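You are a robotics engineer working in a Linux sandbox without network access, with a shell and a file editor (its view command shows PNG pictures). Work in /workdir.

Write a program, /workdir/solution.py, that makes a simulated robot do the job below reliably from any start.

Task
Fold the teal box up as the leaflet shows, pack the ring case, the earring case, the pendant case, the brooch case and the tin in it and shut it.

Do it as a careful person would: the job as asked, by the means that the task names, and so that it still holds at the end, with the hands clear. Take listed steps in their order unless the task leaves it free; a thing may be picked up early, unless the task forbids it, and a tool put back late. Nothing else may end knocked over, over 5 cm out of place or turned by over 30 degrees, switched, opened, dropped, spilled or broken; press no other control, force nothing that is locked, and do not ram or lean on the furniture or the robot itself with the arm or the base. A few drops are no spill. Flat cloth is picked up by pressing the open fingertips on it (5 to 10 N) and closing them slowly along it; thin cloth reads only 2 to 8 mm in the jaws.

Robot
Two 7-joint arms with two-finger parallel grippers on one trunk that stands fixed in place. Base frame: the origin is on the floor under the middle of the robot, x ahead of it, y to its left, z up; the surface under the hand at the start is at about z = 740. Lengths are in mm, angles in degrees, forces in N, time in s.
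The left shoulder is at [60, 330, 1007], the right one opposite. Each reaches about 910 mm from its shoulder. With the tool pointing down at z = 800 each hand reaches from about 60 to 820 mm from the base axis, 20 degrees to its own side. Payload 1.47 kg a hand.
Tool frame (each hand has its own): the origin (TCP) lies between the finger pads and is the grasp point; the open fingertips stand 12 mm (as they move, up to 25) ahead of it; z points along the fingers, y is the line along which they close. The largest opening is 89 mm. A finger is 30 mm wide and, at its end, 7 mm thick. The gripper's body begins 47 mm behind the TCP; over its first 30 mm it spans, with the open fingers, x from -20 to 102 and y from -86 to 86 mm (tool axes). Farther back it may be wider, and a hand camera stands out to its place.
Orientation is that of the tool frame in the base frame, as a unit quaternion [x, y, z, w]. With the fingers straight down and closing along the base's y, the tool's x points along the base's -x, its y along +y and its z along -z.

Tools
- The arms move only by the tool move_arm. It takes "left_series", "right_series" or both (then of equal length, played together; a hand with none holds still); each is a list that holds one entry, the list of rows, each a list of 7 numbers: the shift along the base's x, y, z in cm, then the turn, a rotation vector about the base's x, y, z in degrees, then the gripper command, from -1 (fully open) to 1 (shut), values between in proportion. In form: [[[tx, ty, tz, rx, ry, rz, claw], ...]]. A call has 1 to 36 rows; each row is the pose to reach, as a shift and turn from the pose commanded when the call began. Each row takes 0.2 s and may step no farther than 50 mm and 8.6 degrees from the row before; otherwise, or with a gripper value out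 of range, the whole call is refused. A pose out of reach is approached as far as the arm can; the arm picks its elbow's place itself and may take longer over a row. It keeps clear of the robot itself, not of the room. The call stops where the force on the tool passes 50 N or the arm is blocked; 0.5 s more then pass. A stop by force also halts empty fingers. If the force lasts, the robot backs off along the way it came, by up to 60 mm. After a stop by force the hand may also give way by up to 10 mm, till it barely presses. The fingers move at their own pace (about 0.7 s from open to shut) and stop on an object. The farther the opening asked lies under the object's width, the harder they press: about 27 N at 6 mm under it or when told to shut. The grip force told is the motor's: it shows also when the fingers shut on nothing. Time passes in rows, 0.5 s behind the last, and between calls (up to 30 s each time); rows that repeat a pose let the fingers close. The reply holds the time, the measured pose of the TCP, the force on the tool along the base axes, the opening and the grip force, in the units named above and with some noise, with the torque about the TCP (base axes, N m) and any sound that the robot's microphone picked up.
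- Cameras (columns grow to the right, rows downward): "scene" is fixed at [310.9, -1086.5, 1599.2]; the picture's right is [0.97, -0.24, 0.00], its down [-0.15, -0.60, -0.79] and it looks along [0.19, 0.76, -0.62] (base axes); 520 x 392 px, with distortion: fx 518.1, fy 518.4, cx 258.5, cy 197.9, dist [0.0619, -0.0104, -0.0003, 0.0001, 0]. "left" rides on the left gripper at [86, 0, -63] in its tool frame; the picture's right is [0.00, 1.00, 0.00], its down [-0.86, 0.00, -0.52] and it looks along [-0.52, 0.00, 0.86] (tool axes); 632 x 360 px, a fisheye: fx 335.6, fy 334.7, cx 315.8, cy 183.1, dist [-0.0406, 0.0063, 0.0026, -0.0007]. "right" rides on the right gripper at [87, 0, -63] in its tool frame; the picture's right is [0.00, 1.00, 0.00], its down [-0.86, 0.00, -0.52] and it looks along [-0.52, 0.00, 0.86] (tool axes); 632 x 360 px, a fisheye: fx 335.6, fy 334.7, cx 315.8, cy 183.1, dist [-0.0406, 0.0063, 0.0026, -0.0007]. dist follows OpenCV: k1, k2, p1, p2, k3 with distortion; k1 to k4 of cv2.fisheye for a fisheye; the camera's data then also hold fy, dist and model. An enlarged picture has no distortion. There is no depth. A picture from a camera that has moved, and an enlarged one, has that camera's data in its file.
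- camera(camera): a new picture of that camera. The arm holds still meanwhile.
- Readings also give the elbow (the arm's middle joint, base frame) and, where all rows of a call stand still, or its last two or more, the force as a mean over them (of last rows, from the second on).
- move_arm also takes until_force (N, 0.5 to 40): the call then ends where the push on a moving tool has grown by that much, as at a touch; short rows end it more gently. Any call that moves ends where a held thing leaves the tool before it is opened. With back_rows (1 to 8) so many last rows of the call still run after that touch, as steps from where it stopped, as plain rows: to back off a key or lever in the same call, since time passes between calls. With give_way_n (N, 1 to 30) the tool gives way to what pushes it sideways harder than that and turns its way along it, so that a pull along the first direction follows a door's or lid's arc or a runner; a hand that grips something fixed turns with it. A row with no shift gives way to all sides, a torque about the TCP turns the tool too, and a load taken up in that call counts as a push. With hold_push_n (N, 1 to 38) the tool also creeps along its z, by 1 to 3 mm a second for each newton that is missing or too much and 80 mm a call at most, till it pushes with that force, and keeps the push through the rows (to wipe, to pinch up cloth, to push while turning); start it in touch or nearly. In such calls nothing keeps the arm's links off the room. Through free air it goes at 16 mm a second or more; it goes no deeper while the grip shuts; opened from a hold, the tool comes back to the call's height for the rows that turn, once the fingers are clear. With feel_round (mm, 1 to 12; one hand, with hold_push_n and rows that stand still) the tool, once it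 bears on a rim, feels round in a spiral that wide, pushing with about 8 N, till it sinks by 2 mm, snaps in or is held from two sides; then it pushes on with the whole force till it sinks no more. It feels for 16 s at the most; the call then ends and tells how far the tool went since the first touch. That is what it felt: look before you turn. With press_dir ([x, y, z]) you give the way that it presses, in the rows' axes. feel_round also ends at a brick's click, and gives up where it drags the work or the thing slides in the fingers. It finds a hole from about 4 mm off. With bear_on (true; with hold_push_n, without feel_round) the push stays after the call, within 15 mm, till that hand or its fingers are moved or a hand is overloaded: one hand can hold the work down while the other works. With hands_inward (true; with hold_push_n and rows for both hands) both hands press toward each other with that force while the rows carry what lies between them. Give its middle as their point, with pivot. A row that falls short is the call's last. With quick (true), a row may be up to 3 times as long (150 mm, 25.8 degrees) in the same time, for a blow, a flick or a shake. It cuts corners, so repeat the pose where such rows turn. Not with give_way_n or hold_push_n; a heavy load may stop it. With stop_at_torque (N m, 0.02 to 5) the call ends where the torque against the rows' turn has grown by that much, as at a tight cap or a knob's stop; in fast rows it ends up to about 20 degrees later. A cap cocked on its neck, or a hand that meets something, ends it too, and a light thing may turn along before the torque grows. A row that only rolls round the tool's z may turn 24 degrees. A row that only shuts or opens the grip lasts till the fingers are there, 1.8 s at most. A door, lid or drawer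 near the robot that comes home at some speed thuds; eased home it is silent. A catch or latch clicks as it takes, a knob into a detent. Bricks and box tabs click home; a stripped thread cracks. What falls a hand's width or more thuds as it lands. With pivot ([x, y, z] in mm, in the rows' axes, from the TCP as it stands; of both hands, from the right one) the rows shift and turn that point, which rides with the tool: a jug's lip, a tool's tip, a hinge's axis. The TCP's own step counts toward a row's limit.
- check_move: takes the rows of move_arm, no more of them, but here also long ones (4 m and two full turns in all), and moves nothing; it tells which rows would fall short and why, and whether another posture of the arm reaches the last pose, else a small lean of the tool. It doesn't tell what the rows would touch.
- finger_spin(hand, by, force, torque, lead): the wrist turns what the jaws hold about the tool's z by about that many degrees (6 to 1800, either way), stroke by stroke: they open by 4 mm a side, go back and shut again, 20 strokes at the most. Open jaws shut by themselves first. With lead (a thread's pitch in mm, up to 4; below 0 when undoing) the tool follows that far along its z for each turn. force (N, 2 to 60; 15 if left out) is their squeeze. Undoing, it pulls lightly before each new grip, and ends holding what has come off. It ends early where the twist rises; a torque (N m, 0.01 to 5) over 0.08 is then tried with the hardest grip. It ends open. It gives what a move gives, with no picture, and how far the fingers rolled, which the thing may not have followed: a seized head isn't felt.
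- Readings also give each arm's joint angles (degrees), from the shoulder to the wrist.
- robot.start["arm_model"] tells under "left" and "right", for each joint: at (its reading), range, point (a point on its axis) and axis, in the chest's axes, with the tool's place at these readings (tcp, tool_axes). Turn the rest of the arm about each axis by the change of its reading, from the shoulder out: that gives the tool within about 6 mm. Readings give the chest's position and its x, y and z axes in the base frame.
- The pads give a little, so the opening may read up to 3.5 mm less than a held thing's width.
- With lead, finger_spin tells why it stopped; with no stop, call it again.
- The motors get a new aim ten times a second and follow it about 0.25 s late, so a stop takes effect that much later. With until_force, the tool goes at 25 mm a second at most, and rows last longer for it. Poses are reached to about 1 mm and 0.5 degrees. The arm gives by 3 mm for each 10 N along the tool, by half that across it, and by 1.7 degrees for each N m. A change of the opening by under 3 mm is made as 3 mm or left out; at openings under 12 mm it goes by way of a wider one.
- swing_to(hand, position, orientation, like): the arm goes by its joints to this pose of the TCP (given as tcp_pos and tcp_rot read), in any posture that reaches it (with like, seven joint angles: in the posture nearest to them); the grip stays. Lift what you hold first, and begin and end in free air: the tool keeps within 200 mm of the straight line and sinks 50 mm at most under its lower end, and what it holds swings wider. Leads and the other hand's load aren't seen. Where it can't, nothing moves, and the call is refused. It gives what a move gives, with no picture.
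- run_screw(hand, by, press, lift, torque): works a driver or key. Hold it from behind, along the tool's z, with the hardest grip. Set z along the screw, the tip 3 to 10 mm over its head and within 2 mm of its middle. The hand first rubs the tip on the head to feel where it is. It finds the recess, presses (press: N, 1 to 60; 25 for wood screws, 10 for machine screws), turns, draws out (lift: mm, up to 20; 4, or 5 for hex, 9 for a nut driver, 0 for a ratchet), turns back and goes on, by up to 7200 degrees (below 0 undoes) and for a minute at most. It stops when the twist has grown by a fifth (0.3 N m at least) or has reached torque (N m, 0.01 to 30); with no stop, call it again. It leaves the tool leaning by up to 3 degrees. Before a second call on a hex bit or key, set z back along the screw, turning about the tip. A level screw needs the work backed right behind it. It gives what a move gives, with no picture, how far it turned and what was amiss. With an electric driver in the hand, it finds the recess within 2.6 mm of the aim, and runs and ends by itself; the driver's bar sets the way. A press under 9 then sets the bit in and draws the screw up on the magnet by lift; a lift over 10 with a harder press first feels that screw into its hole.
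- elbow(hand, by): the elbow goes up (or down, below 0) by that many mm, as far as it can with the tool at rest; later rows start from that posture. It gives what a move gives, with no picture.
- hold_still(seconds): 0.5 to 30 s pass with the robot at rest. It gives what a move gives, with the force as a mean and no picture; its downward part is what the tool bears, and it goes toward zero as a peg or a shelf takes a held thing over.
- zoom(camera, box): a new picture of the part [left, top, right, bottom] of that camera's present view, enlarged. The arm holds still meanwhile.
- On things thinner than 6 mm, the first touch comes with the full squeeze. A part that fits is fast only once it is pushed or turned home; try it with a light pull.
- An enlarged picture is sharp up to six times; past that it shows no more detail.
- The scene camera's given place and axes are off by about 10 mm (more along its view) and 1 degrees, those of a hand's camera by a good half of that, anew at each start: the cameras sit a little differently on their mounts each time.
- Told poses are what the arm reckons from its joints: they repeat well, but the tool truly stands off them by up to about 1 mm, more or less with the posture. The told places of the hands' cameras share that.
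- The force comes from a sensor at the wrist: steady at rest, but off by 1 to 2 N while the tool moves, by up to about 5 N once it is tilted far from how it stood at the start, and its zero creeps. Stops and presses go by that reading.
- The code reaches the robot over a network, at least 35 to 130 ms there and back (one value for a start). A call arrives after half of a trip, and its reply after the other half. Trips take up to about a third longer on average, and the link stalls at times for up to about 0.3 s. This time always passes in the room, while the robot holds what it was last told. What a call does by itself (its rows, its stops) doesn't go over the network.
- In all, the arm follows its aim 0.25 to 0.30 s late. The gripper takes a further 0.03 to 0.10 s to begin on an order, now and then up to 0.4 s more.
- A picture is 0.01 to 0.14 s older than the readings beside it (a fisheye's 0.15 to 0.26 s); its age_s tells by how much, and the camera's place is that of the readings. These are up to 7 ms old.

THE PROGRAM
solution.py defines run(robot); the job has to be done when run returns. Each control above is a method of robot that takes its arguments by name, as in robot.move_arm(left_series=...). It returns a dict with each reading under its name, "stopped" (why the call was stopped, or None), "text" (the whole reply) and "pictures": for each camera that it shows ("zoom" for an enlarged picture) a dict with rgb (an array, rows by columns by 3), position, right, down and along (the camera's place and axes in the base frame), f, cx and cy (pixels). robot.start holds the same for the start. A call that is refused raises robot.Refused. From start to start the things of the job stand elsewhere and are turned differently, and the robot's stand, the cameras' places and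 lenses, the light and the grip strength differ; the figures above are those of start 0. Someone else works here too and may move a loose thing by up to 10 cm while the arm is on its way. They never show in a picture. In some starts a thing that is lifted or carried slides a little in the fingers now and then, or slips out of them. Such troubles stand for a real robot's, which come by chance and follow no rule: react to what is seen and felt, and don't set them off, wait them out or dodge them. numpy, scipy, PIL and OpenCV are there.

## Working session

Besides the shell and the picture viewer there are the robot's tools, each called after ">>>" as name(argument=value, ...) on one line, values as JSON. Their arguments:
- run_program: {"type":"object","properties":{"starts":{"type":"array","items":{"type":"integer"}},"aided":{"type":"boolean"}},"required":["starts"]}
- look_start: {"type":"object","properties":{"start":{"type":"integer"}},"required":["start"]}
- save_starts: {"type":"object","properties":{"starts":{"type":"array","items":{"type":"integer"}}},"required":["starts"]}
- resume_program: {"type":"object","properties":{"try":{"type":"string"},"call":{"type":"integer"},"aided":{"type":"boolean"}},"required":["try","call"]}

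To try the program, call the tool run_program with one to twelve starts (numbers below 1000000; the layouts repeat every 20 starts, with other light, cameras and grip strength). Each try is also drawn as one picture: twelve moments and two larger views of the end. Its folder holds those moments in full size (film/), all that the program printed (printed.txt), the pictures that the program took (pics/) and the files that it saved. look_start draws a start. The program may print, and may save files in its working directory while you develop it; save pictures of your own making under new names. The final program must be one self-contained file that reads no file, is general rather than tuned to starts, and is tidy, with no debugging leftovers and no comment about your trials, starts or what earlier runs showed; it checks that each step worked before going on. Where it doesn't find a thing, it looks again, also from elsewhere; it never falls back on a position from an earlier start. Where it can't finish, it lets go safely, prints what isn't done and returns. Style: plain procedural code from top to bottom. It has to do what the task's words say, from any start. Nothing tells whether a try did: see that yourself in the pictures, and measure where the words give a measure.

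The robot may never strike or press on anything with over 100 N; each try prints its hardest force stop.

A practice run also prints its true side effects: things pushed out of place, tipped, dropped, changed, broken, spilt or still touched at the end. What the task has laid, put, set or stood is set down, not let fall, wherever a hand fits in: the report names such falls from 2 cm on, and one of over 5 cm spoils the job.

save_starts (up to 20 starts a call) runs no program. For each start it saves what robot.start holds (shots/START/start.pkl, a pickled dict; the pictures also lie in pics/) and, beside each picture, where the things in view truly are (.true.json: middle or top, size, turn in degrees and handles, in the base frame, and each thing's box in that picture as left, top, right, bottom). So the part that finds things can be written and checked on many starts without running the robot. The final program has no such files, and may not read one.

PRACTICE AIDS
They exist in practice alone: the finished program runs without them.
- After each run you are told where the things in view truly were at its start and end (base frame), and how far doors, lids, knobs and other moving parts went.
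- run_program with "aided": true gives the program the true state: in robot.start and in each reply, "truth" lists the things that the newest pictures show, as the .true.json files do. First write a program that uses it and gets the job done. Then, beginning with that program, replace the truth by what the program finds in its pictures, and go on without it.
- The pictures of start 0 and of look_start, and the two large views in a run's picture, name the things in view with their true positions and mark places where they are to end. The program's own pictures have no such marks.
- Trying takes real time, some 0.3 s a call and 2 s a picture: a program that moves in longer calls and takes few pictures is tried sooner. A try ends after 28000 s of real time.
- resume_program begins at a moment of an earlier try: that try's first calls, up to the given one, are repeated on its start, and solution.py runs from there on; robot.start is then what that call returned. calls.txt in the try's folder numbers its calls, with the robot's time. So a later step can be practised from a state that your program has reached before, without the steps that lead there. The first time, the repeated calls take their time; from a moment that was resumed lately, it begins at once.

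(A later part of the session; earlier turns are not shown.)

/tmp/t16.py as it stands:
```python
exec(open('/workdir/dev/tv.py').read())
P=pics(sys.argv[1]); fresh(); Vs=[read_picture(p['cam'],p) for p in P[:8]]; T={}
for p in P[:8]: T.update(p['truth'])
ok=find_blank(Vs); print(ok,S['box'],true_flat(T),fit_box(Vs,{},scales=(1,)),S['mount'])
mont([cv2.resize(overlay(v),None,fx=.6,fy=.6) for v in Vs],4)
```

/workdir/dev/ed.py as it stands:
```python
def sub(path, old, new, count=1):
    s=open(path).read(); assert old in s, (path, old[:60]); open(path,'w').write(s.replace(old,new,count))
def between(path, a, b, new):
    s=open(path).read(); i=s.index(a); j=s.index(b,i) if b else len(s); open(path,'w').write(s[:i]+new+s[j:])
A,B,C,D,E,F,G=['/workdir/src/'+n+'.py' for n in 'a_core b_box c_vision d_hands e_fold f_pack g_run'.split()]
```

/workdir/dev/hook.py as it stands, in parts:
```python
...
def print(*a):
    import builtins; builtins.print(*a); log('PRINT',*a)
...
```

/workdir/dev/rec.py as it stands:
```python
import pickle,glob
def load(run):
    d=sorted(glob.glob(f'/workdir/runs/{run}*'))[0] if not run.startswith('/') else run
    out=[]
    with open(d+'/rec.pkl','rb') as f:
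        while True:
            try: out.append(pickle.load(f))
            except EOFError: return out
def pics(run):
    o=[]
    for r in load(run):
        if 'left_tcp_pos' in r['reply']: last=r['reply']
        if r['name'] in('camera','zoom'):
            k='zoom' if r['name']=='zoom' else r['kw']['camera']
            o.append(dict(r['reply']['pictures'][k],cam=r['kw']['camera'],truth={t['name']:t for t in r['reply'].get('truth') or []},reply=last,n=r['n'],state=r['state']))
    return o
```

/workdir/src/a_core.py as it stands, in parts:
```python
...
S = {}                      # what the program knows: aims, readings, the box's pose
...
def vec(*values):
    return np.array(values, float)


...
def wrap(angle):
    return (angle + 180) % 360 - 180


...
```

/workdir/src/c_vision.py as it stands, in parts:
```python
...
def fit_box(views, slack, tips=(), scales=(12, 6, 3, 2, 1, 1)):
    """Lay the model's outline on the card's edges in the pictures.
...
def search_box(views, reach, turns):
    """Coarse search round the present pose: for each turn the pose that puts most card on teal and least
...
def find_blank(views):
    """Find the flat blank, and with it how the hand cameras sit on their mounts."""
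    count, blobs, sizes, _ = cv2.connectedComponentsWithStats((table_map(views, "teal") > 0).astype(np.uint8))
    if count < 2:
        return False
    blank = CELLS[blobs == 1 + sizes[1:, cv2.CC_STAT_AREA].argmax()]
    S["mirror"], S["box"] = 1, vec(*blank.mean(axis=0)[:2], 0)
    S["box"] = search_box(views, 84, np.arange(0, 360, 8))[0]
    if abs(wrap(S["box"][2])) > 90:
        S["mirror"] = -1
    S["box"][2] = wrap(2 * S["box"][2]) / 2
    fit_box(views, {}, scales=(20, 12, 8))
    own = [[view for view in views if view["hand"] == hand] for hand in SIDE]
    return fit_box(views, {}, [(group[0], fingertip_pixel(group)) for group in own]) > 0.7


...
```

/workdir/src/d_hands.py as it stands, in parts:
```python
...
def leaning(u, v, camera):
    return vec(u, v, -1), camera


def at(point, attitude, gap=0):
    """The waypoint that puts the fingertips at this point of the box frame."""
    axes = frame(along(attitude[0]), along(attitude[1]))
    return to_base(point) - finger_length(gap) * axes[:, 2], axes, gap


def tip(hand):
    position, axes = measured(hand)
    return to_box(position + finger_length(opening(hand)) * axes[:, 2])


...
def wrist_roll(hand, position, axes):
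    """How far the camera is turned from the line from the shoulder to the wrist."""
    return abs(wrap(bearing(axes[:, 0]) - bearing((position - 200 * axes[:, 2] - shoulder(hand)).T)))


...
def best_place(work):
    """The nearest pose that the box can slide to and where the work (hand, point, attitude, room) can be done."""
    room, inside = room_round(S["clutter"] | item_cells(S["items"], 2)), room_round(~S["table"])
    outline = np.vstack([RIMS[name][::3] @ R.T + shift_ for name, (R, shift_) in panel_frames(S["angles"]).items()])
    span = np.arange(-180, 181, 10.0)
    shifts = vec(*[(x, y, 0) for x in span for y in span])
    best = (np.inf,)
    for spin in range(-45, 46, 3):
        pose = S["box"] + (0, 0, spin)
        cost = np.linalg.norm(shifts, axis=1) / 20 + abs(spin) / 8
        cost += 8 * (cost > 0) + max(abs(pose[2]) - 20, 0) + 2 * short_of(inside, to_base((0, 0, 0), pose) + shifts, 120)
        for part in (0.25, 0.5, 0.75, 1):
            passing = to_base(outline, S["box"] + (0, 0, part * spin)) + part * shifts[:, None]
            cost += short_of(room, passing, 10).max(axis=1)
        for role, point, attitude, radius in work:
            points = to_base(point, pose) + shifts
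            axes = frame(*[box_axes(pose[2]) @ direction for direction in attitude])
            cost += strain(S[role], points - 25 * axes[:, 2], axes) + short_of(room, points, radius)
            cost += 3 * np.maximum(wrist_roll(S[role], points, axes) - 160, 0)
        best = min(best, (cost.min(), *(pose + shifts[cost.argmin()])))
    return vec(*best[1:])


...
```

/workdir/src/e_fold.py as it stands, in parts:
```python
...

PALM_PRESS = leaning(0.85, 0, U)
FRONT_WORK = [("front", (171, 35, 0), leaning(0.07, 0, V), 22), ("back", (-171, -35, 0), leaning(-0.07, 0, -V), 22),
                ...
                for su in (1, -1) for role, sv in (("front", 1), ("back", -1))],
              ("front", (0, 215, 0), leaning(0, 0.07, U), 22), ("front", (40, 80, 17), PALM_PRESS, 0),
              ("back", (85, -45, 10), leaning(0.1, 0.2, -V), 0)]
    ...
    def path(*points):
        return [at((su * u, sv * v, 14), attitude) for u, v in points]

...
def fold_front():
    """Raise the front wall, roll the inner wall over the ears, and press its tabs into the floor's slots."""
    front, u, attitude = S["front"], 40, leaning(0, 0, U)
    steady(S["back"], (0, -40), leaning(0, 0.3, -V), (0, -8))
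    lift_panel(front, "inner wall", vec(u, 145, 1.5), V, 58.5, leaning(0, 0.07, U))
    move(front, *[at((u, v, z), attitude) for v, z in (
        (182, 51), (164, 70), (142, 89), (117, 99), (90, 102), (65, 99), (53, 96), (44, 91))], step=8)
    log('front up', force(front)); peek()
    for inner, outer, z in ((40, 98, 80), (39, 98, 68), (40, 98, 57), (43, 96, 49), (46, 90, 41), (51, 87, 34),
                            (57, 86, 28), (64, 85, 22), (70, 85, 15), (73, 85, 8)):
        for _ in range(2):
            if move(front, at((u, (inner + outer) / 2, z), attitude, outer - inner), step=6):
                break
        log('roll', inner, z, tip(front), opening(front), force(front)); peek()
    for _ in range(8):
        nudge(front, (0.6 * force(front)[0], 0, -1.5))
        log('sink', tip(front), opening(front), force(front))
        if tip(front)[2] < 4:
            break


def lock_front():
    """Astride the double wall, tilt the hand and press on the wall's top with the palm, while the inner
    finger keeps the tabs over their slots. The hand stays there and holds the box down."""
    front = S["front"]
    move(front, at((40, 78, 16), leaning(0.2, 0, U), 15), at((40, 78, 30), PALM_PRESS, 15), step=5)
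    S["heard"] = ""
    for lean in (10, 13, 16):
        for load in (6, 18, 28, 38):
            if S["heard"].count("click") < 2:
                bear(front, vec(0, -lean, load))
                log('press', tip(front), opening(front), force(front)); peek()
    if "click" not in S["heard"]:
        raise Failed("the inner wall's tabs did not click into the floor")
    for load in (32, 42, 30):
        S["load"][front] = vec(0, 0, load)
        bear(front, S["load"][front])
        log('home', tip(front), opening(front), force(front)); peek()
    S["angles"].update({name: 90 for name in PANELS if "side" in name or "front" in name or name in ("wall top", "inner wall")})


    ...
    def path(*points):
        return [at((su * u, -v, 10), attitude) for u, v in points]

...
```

View /workdir/v/m.png

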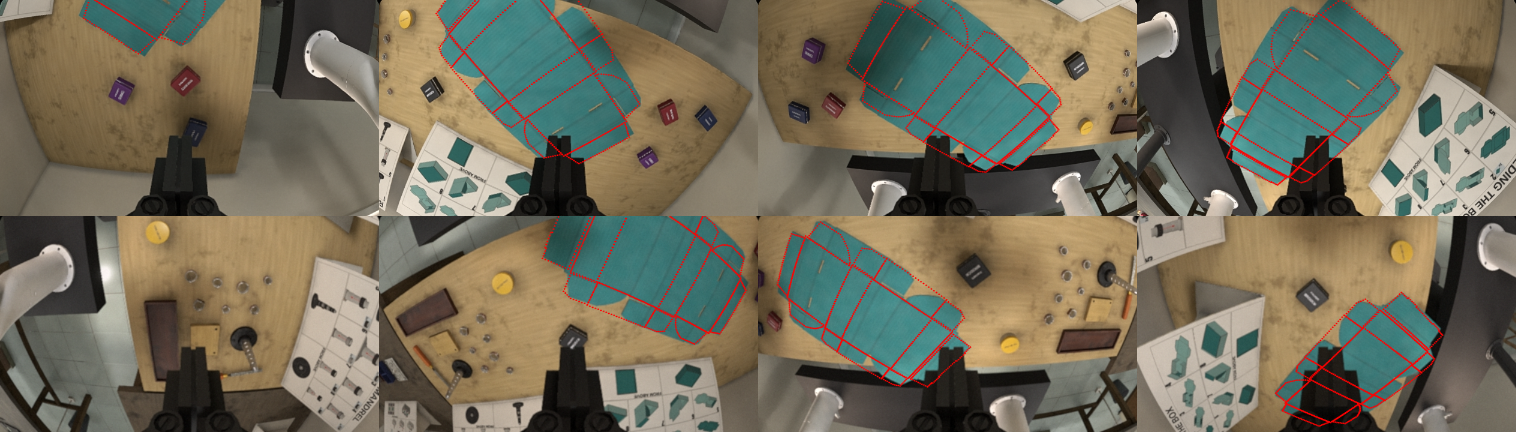

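```bash
cd /workdir; ls runs/053_start4/film; tail -12 runs/053_start4/calls.txt | cut -c1-250; python3 - <<'E'
import sys; sys.path.insert(0,'dev')
from rec import *
R=load('053_start4')
for r in R[-8:]:
    if 'left_tcp_pos' in r['reply']: print(r['n'],r['name'],r['reply']['text'][:900],'\n')
E
```

```text
00_0s.png
01_27s.png
02_56s.png
03_96s.png
04_123s.png
05_155s.png
06_197s.png
07_250s.png
08_320s.png
09_351s.png
10_358s.png
11_387s.png
239 368.1 s move_arm
240 369.3 s move_arm
241 370.4 s move_arm
242 371.6 s move_arm
243 372.8 s move_arm
244 373.9 s move_arm
245 375.1 s move_arm
246 376.3 s move_arm
247 379.0 s move_arm
248 380.8 s move_arm
249 383.5 s move_arm
250 386.7 s move_arm
243 move_arm time: 372.8
left_tcp_pos: [505.5, 78.1, 769.3]
left_tcp_rot: [1.0, -0.002, 0.002, -0.002]
left_contact_force: [-1.9, 3.4, 3.8]
left_mean force: [-2.01, 3.29, 3.76]
left_moment: [0.07, 0.06, -0.03]
left_finger_gap: 13.3
left_grasp_force: 3.4
left_joint angles: [24.2, 25.6, 5.4, 118.9, -4.4, 35.7, 32.4]
left_elbow: [216.1, 253.9, 1249.0]
right_tcp_pos: [463.5, -44.3, 769.8]
right_tcp_rot: [-0.697, 0.702, 0.086, 0.118]
right_contact_force: [-2.7, -9.0, 29.4]
right_mean force: [-2.7, -8.91, 29.28]
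right_moment: [-0.37, -0.07, -0.03]
right_finger_gap: 0.0
right_grasp_force: 22.2
right_joint angles: [29.0, 19.9, 5.0, 131.6, 32.6, 19.9, 94.0]
right_elbow: [188.2, -254.0, 1264.9]
left joints allow a turn about the tool's z of: [240.0, -180.0]
chest position: [-0.6, 0.0, 1006.9]
chest axes: [[1.0, 0.0, 0.0006], [0.0, 1.0, 0.0001], [-0.0006, -0.0001, 1.0]] 

244 move_arm time: 373.9
left_tcp_pos: [505.5, 78.1, 769.2]
left_tcp_rot: [1.0, -0.002, 0.003, -0.002]
left_contact_force: [-0.7, 3.9, 4.9]
left_mean force: [-0.75, 3.95, 4.93]
left_moment: [0.1, 0.05, -0.05]
left_finger_gap: 13.3
left_grasp_force: 3.3
left_joint angles: [24.2, 25.6, 5.4, 119.0, -4.5, 35.5, 32.5]
left_elbow: [216.1, 253.9, 1249.0]
right_tcp_pos: [463.5, -44.3, 769.8]
right_tcp_rot: [-0.697, 0.702, 0.086, 0.118]
right_contact_force: [-2.7, -9.0, 29.3]
right_mean force: [-2.71, -8.87, 29.33]
right_moment: [-0.36, -0.06, -0.05]
right_finger_gap: 0.0
right_grasp_force: 22.2
right_joint angles: [29.0, 19.9, 5.0, 131.6, 32.6, 19.9, 94.1]
right_elbow: [188.2, -254.0, 1264.9]
left joints allow a turn about the tool's z of: [240.0, -180.0]
chest position: [-0.6, 0.0, 1006.9]
chest axes: [[1.0, 0.0, 0.0006], [0.0, 1.0, 0.0001], [-0.0006, -0.0001, 1.0]] 

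245 move_arm time: 375.1
left_tcp_pos: [505.5, 78.1, 769.1]
left_tcp_rot: [1.0, -0.002, 0.004, -0.001]
left_contact_force: [-0.6, 4.2, 7.7]
left_mean force: [-0.87, 4.16, 7.79]
left_moment: [0.05, 0.06, -0.06]
left_finger_gap: 13.3
left_grasp_force: 4.0
left_joint angles: [24.2, 25.5, 5.4, 119.1, -4.4, 35.2, 32.5]
left_elbow: [216.1, 253.9, 1249.0]
right_tcp_pos: [463.5, -44.3, 769.8]
right_tcp_rot: [-0.697, 0.702, 0.086, 0.118]
right_contact_force: [-2.6, -8.7, 29.2]
right_mean force: [-2.57, -8.83, 29.22]
right_moment: [-0.38, -0.06, -0.04]
right_finger_gap: 0.0
right_grasp_force: 21.8
right_joint angles: [29.0, 19.9, 5.0, 131.6, 32.6, 19.9, 94.0]
right_elbow: [188.2, -254.0, 1264.9]
left joints allow a turn about the tool's z of: [240.0, -180.0]
chest position: [-0.6, 0.0, 1006.9]
chest axes: [[1.0, 0.0, 0.0007], [0.0, 1.0, 0.0001], [-0.0007, -0.0001, 1.0]] 

246 move_arm time: 376.3
left_tcp_pos: [505.5, 78.1, 769.0]
left_tcp_rot: [1.0, -0.002, 0.004, 0.0]
left_contact_force: [-1.6, 4.6, 9.9]
left_mean force: [-1.63, 4.64, 9.84]
left_moment: [0.08, 0.07, -0.05]
left_finger_gap: 13.3
left_grasp_force: 3.5
left_joint angles: [24.2, 25.5, 5.4, 119.1, -4.4, 35.2, 32.4]
left_elbow: [216.1, 253.9, 1249.0]
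right_tcp_pos: [463.5, -44.3, 769.8]
right_tcp_rot: [-0.697, 0.702, 0.085, 0.119]
right_contact_force: [-2.5, -8.9, 29.1]
right_mean force: [-2.49, -8.82, 29.12]
right_moment: [-0.36, -0.07, -0.05]
right_finger_gap: 0.0
right_grasp_force: 22.1
right_joint angles: [29.0, 19.9, 5.0, 131.6, 32.6, 19.8, 94.0]
right_elbow: [188.2, -254.0, 1264.9]
left joints allow a turn about the tool's z of: [240.0, -180.0]
chest position: [-0.6, 0.1, 1006.9]
chest axes: [[1.0, 0.0, 0.0007], [0.0, 1.0, 0.0001], [-0.0007, -0.0001, 1.0]] 

247 move_arm time: 379.0
left_tcp_pos: [487.6, 78.6, 788.6]
left_tcp_rot: [0.94, 0.002, 0.34, 0.004]
left_contact_force: [-0.8, 0.8, 1.7]
left_mean force: [-0.55, -0.38, -0.04]
left_moment: [0.08, -0.01, 0.03]
left_finger_gap: 15.5
left_grasp_force: 3.7
left_joint angles: [101.9, 51.7, -76.7, 138.4, -65.6, -23.7, 118.4]
left_elbow: [60.9, 87.0, 1179.0]
right_tcp_pos: [462.7, -42.8, 770.5]
right_tcp_rot: [-0.697, 0.702, 0.085, 0.118]
right_contact_force: [-1.6, -1.5, 1.6]
right_mean force: [-2.51, -7.45, 29.93]
right_moment: [0.06, -0.05, -0.03]
right_finger_gap: 0.0
right_grasp_force: 22.9
right_joint angles: [29.3, 19.8, 4.9, 131.6, 32.3, 20.0, 94.4]
right_elbow: [187.1, -254.1, 1265.1]
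left joints allow a turn about the tool's z of: [330.0, -200.0]
chest position: [-0.1, 0.1, 1006.9]
chest axes: [[1.0, 0.0, 0.0001], [0.0, 1.0, 0.0], [-0.0001, 0.0, 1.0]]
stops so far: 1, the hardest at 50 N
stopped  

248 move_arm time: 380.8
left_tcp_pos: [487.2, 78.5, 787.8]
left_tcp_rot: [0.94, 0.001, 0.34, 0.005]
left_contact_force: [-0.4, -2.1, 0.8]
left_mean force: [-0.23, -1.45, 1.1]
left_moment: [-0.02, -0.04, 0.02]
left_finger_gap: 27.8
left_grasp_force: 1.4
left_joint angles: [102.0, 52.0, -76.7, 138.5, -65.1, -24.0, 118.2]
left_elbow: [60.9, 86.1, 1178.1]
right_tcp_pos: [463.2, -42.3, 770.5]
right_tcp_rot: [-0.697, 0.702, 0.086, 0.118]
right_contact_force: [-0.9, 0.3, 0.5]
right_mean force: [-1.09, -0.22, 0.9]
right_moment: [0.11, -0.1, -0.03]
right_finger_gap: 0.0
right_grasp_force: 23.2
right_joint angles: [29.2, 19.9, 5.0, 131.5, 32.4, 20.0, 94.3]
right_elbow: [188.0, -253.0, 1265.0]
left joints allow a turn about the tool's z of: [330.0, -200.0]
chest position: [0.0, 0.1, 1007.1]
chest axes: [[1.0, 0.0, 0.0001], [0.0, 1.0, 0.0], [-0.0001, 0.0, 1.0]]
stops so far: 1, the hardest at 50 N 

249 move_arm time: 383.5
left_tcp_pos: [486.7, 78.3, 872.8]
left_tcp_rot: [0.94, 0.001, 0.341, 0.004]
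left_contact_force: [-0.1, -0.1, -0.5]
left_mean force: [-0.07, 0.06, -0.29]
left_moment: [0.04, -0.04, 0.0]
left_finger_gap: 27.8
left_grasp_force: 0.0
left_joint angles: [108.4, 9.6, -78.5, 140.4, -74.3, 11.1, 103.8]
left_elbow: [90.2, 257.1, 1294.1]
right_tcp_pos: [463.2, -42.8, 770.5]
right_tcp_rot: [-0.697, 0.702, 0.085, 0.118]
right_contact_force: [-0.6, -1.4, 1.0]
right_mean force: [-0.91, -1.43, 1.32]
right_moment: [0.04, -0.07, -0.01]
right_finger_gap: 0.0
right_grasp_force: 22.4
right_joint angles: [29.3, 19.8, 4.8, 131.6, 32.2, 20.0, 94.5]
right_elbow: [186.9, -253.1, 1265.1]
left joints allow a turn about the tool's z of: [280.0, -190.0]
chest position: [0.0, 0.1, 1007.1]
chest axes: [[1.0, 0.0, 0.0], [0.0, 1.0, 0.0], [0.0, 0.0, 1.0]]
stops so far: 1, the hardest at 50 N 

250 move_arm time: 386.7
left_tcp_pos: [486.8, 78.3, 872.8]
left_tcp_rot: [0.94, 0.001, 0.341, 0.004]
left_contact_force: [0.1, 0.0, -0.5]
left_mean force: [0.0, -0.02, -0.5]
left_moment: [0.02, -0.02, -0.01]
left_finger_gap: 27.8
left_grasp_force: 0.1
left_joint angles: [108.4, 9.7, -78.5, 140.4, -74.3, 11.1, 103.9]
left_elbow: [90.2, 257.1, 1294.1]
right_tcp_pos: [463.9, -42.9, 877.5]
right_tcp_rot: [-0.697, 0.702, 0.086, 0.119]
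right_contact_force: [-0.6, -0.4, -0.8]
right_mean force: [-0.73, -0.38, -0.62]
right_moment: [0.08, -0.11, -0.04]
right_finger_gap: 0.0
right_grasp_force: 22.5
right_joint angles: [31.2, 5.4, 0.7, 129.9, 21.9, 35.4, 105.3]
right_elbow: [128.0, -288.1, 1294.1]
right joints allow a turn about the tool's z of: [70.0, -280.0]
chest position: [0.0, 0.1, 1007.1]
chest axes: [[1.0, 0.0, 0.0], [0.0, 1.0, 0.0], [0.0, 0.0, 1.0]]
stops so far: 1, the hardest at 50 N 
```

View /workdir/runs/053_start4/film.png

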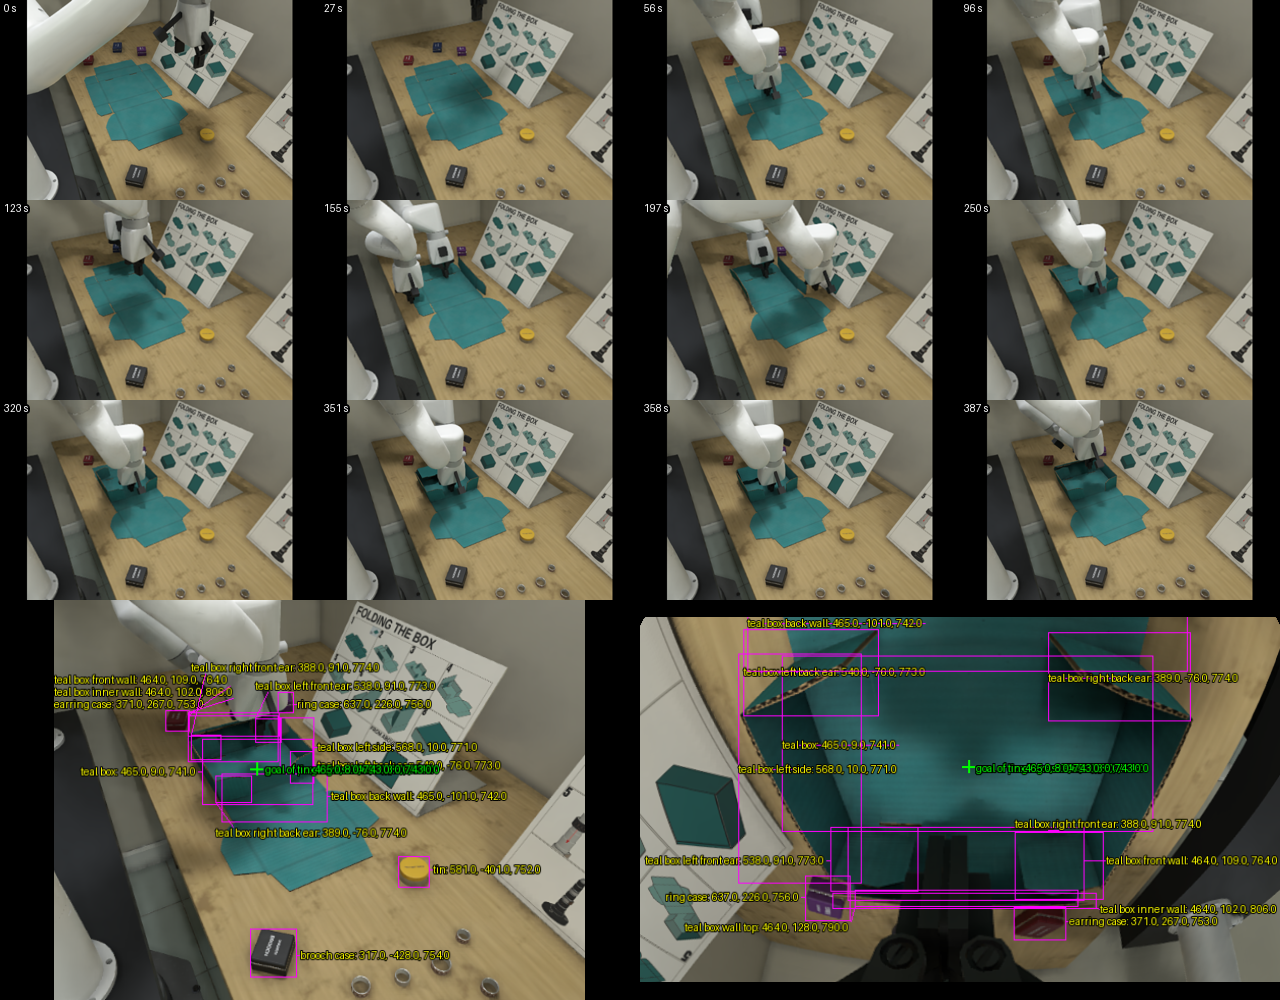

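```bash
cd /workdir; python3 - <<'E'
exec(open('/workdir/dev/ed.py').read())
between(C,'    S["box"] = search_box(views, 84, np.arange(0, 360, 8))[0]','    own = [[view','''    poses = search_box(views, 84, np.arange(0, 360, 8))
    fits = []
    for pose in poses[0], poses[abs(wrap(poses[:, 2] - poses[0, 2])) > 90][0]:
        S["mirror"] = 1 if abs(wrap(pose[2])) < 90 else -1
        S["box"] = vec(*pose[:2], wrap(2 * pose[2]) / 2)
        fits.append((fit_box(views, {}, scales=(20, 12, 8, 5)), S["mirror"], *S["box"]))
    S["mirror"], S["box"] = max(fits)[1], vec(*max(fits)[2:])
''')
sub(D,'''            cost += 3 * np.maximum(wrist_roll(S[role], points, axes) - 160, 0)
''','')
sub(E,'PALM_PRESS = leaning(0.85, 0, U)','PALM_PRESS = leaning(-0.85, 0, -U)')
sub(E,'''("front", (0, 215, 0), leaning(0, 0.07, U), 22), ("front", (40, 80, 17), PALM_PRESS, 0),''','''("front", (-40, 215, 0), leaning(0, 0.07, -U), 22), ("front", (-40, 80, 17), PALM_PRESS, 0),''')
sub(E,'''S["front"], 40, leaning(0, 0, U)''','''S["front"], -40, leaning(0, 0, -U)''')
sub(E,'''V, 58.5, leaning(0, 0.07, U))''','''V, 58.5, leaning(0, 0.07, -U))''')
sub(E,'''at((40, 78, 16), leaning(0.2, 0, U), 15), at((40, 78, 30), PALM_PRESS, 15)''','''at((-40, 78, 16), leaning(-0.2, 0, -U), 15), at((-40, 78, 30), PALM_PRESS, 15)''')
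sub(E,'''        if tip(front)[2] < 4:''','''        if tip(front)[2] < 5:''')
E
python3 /tmp/t16.py 053_start1; rm /tmp/sv*.pkl /tmp/map2_*; (python3 /tmp/t10.py 0 1 2 3 4 5 6 7 8 9 > /tmp/a.txt &  python3 /tmp/t10.py 10 11 12 13 14 15 16 17 18 19 > /tmp/b.txt; wait); cat /tmp/a.txt /tmp/b.txt | grep -v '^   '; dev/B
```

```text
True [451.57 141.56 -36.13] [452.56 142.06 -36.23] 0.9945397815912637 {'left': array([ 5.4 ,  5.02, -1.56,  0.66, -0.01, -0.24]), 'right': array([-1.33,  7.02,  3.3 ,  0.19, -0.32,  0.09])}
0 True [-0.46 -0.52 -0.08] 0.9943622269203665
0 [535.  15.  -3.] [535.  15.  -3.] [535.  15. -12.] 
1 True [-0.97 -0.53  0.1 ] 0.9952978056426333
1 [452. 142. -36.] [442. 152. -18.] [422. 182.  -6.] 
2 True [-0.19 -2.06 -0.38] 0.9906407487401008
2 [587. -75. -23.] [487. -15. -17.] [487. -15. -17.] 
3 True [-0.56  0.17  0.2 ] 0.9986033519553073
3 [399.  26. -15.] [399.  26. -15.] [389.  66. -18.] 
4 True [ 0.09 -1.02 -0.47] 0.9943820224719101
4 [460.  -4.  -3.] [460.  -4.  -3.] [460.  -4.  -3.] 
5 True [ 0.76 -0.34  0.08] 0.994740796393689
5 [531. -30. -16.] [491. -10. -16.] [491. -10. -16.] 
6 True [ 0.13 -1.34 -0.16] 0.9986807387862797
6 [469.  31.  10.] [459.  51.   7.] [459.  51.   7.] 
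7 True [ 0.21 -0.67 -0.22] 0.9993714644877436
7 [437.  48.  13.] [457.  38.  13.] [457.  58.  13.] 
8 True [-1.02 -0.41  0.14] 0.9969488939740656
8 [458.  77. -31.] [458.  77. -19.] [458.  77. -19.] 
9 True [ 0.83 -0.58 -0.26] 0.9963257807715861
9 [441. 136.   3.] [441. 136.  -3.] [441. 166.  -3.] 
10 True [ 0.31  0.08 -0.13] 0.9886591060707138
10 [528.  46. -22.] [518.  46. -22.] [518.  76. -19.] 
11 True [0.3  1.44 0.44] 0.9987154784842646
11 [443. 123.   8.] [473.  63.  17.] [473.  93.  -4.] 
12 True [ 0.47  0.22 -0.11] 0.9815864022662889
12 [579. -55.   6.] [539. -25.   9.] [529. -45.  -9.] 
13 True [-0.09  0.92  0.29] 0.9968774395003903
13 [611.   2. -22.] [541. -18.  14.] [521.  42.  14.] 
14 True [-0.1 -0.6  0. ] 0.9902182091798345
14 [625.  96.  -9.] [555. 106.  -9.] [525.  86.  -9.] 
15 True [-0.04 -0.29  0.07] 0.9906137184115523
15 [590. -18. -13.] [520.  22.  -7.] [520.  22.  -7.] 
16 True [-0.74  0.27  0.02] 0.9867963863794301
16 [371. 114.  14.] [371. 114. -19.] [371. 144. -13.] 
17 True [ 0.73 -0.1   0.2 ] 0.9571929824561404
17 [562.  -4.   9.] [522. -34.   9.] [522. -34.   6.] 
18 True [ 0.77 -0.53  0.14] 0.9981735159817352
18 [564. -14. -21.] [524.  46. -15.] [524.  46. -15.] 
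19 True [ 0.03 -0.54 -0.01] 0.9877384196185286
19 [476.  44. -13.] [476.  44. -13.] [476.  44. -16.] 
```

>>> run_program(starts=[1,4], aided=true)

```text
start 1: the program ran to its end; ended at 395 s after 288 calls; force stops 0; side effects: none; picture: runs/054_start1/film.png
truly, at the start (base frame, mm): teal box middle [453.0, 142.0, 741.0], turned 144.0 degrees; ring case middle [555.0, 439.0, 756.0], turned -121.0 degrees; teal box inside top [452.0, 141.0, 743.0], turned 144.0 degrees; earring case middle [405.0, 417.0, 753.0], turned -133.0 degrees; pendant case middle [384.0, 560.0, 753.0], turned 70.0 degrees; brooch case middle [514.0, -178.0, 754.0], turned 130.0 degrees; tin middle [336.0, -277.0, 752.0], turned 109.0 degrees; teal box left back ear middle [494.0, -22.0, 741.0], turned to 0.0 degrees (shut 90.0, open 0.0); teal box back wall middle [387.0, 53.0, 741.0], turned to -0.0 degrees (shut 90.0, open 0.0); teal box left side middle [558.0, 65.0, 741.0], turned to 0.0 degrees (shut 90.0, open 0.0); teal box left lid wing middle [419.0, -106.0, 741.0], turned to 0.0 degrees (shut 90.0, open 0.0); teal box lid middle [325.0, -32.0, 741.0], turned to -0.0 degrees (shut 90.0, open 0.0); teal box left front ear middle [621.0, 152.0, 741.0], turned to -0.0 degrees (shut 90.0, open 0.0); teal box right back ear middle [284.0, 132.0, 741.0], turned to 0.0 degrees (shut 90.0, open 0.0); teal box lid flap middle [265.0, -114.0, 741.0], turned to 0.0 degrees (shut 90.0, open 0.0); leaflet middle [767.0, 0.0, 873.0], turned -105.0 degrees
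truly, at the end (base frame, mm): teal box middle [457.0, 140.0, 742.0], turned 146.0 degrees; ring case middle [555.0, 439.0, 756.0], turned -121.0 degrees; teal box inside top [456.0, 139.0, 743.0], turned 146.0 degrees; earring case middle [405.0, 417.0, 753.0], turned -133.0 degrees; pendant case middle [384.0, 560.0, 753.0], turned 70.0 degrees; brooch case middle [514.0, -178.0, 754.0], turned 130.0 degrees; tin middle [336.0, -277.0, 752.0], turned 109.0 degrees; teal box wall top middle [537.0, 259.0, 742.0], turned to -0.0 degrees (shut 90.0, open 0.0); teal box inner wall middle [554.0, 286.0, 742.0], turned to -0.0 degrees (shut 90.0, open 0.0); teal box front wall middle [519.0, 232.0, 742.0], turned to 0.0 degrees (shut 90.0, open 0.0); teal box left front ear middle [607.0, 168.0, 770.0], turned to -10.1 degrees (shut 90.0, open 0.0); teal box back wall middle [395.0, 49.0, 742.0], turned to -0.0 degrees (shut 90.0, open 0.0); teal box left back ear middle [487.0, -10.0, 770.0], turned to -10.1 degrees (shut 90.0, open 0.0); teal box lid middle [336.0, -39.0, 741.0], turned to 0.0 degrees (shut 90.0, open 0.0); teal box right front ear middle [409.0, 303.0, 742.0], turned to 0.0 degrees (shut 90.0, open 0.0); teal box left side middle [543.0, 82.0, 771.0], turned to 84.8 degrees (shut 90.0, open 0.0)
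truly, parts that move: teal box left back ear turns from 90 (shut) to 0 (open) degrees: 0 at the start, -27.9 to 0 on the way, -10.1 at the end; teal box back wall turns from 90 (shut) to 0 (open) degrees: -0 at the start, -0 to -0 on the way, -0 at the end; teal box left side turns from 90 (shut) to 0 (open) degrees: 0 at the start, 0 to 147.1 on the way, 84.8 at the end; teal box left lid wing turns from 90 (shut) to 0 (open) degrees: 0 at the start, 0 to 0.1 on the way, 0.1 at the end; teal box lid turns from 90 (shut) to 0 (open) degrees: -0 at the start, -0 to -0 on the way, 0 at the end; teal box left front ear turns from 90 (shut) to 0 (open) degrees: -0 at the start, -27.9 to -0 on the way, -10.1 at the end; teal box right back ear turns from 90 (shut) to 0 (open) degrees: 0 at the start, 0 to 0 on the way, 0 at the end; teal box lid flap turns from 90 (shut) to 0 (open) degrees: 0 at the start, 0 to 0 on the way, 0 at the end
near side: the robot refused: it found no way there; nothing moved
near side: the robot refused: it found no way there; nothing moved
near side: the robot refused: it found no way there; nothing moved
near side: the robot refused: it found no way there; nothing moved
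Stopped: the near side would not stay folded. Not done: the sides, the ears, the front wall, the back wall, the wings and the flap, packing, shutting.

start 4: the program ran to its end; ended at 968 s after 618 calls; force stops 0; side effects: none; picture: runs/054_start4/film.png
truly, at the start (base frame, mm): teal box middle [460.0, -3.0, 741.0], turned 177.0 degrees; ring case middle [637.0, 226.0, 756.0], turned -110.0 degrees; teal box inside top [460.0, -5.0, 743.0], turned 177.0 degrees; earring case middle [371.0, 267.0, 753.0], turned 66.0 degrees; pendant case middle [543.0, 330.0, 753.0], turned 66.0 degrees; brooch case middle [317.0, -428.0, 754.0], turned -131.0 degrees; tin middle [581.0, -401.0, 752.0], turned -26.0 degrees; teal box left lid wing middle [568.0, -229.0, 741.0], turned to 0.0 degrees (shut 90.0, open 0.0); teal box lid flap middle [443.0, -320.0, 741.0], turned to 0.0 degrees (shut 90.0, open 0.0); teal box lid middle [449.0, -219.0, 741.0], turned to 0.0 degrees (shut 90.0, open 0.0); teal box left back ear middle [585.0, -117.0, 741.0], turned to 0.0 degrees (shut 90.0, open 0.0); teal box back wall middle [454.0, -114.0, 741.0], turned to -0.0 degrees (shut 90.0, open 0.0); teal box right front ear middle [335.0, 111.0, 741.0], turned to -0.0 degrees (shut 90.0, open 0.0); filigree ring middle [573.0, -530.0, 745.0], turned -95.0 degrees; teal box wall top middle [467.0, 140.0, 741.0], turned to -0.0 degrees (shut 90.0, open 0.0); leaflet middle [756.0, -72.0, 873.0], turned -86.0 degrees
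truly, at the end (base frame, mm): teal box middle [470.0, -4.0, 741.0], turned -180.0 degrees; ring case middle [405.0, 24.0, 759.0], turned 179.0 degrees; teal box inside top [470.0, -5.0, 743.0], turned -180.0 degrees; earring case middle [472.0, 25.0, 756.0], turned 0.0 degrees; pendant case middle [525.0, -40.0, 756.0], turned 62.0 degrees; brooch case middle [418.0, -41.0, 757.0], turned -1.0 degrees; tin middle [497.0, -411.0, 752.0], turned -26.0 degrees; teal box lid flap middle [470.0, -307.0, 765.0], turned to 64.0 degrees (shut 90.0, open 0.0); plain band middle [457.0, -540.0, 745.0], turned -162.0 degrees; filigree ring middle [515.0, -550.0, 745.0], turned -70.0 degrees; filigree ring middle [573.0, -530.0, 745.0], turned -95.0 degrees; filigree ring middle [400.0, -525.0, 745.0], turned -3.0 degrees; teal box wall top middle [470.0, 75.0, 800.0], turned to 87.3 degrees (shut 90.0, open 0.0); teal box left lid wing middle [564.0, -223.0, 765.0], turned to 98.0 degrees (shut 90.0, open 0.0); filigree ring middle [480.0, -605.0, 745.0], turned -28.0 degrees; teal box lid middle [470.0, -220.0, 742.0], turned to -0.6 degrees (shut 90.0, open 0.0)
truly, parts that move: teal box left lid wing turns from 90 (shut) to 0 (open) degrees: 0 at the start, 0 to 172 on the way, 98 at the end; teal box lid flap turns from 90 (shut) to 0 (open) degrees: 0 at the start, -8.8 to 117.6 on the way, 64 at the end; teal box lid turns from 90 (shut) to 0 (open) degrees: 0 at the start, -0.6 to 9.8 on the way, -0.6 at the end; teal box left back ear turns from 90 (shut) to 0 (open) degrees: 0 at the start, -27.9 to 172 on the way, 86.7 at the end; teal box back wall turns from 90 (shut) to 0 (open) degrees: -0 at the start, -0 to 90.6 on the way, 0.8 at the end; teal box right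 front ear turns from 90 (shut) to 0 (open) degrees: -0 at the start, -23.7 to 148.6 on the way, 89.6 at the end; teal box wall top turns from 90 (shut) to 0 (open) degrees: -0 at the start, -0 to 88.8 on the way, 87.3 at the end; teal box right lid wing turns from 90 (shut) to 0 (open) degrees: 0 at the start, 0 to 172 on the way, 98 at the end
Stopped: there is no room for the tin in the box. Not done: packing, shutting.
```

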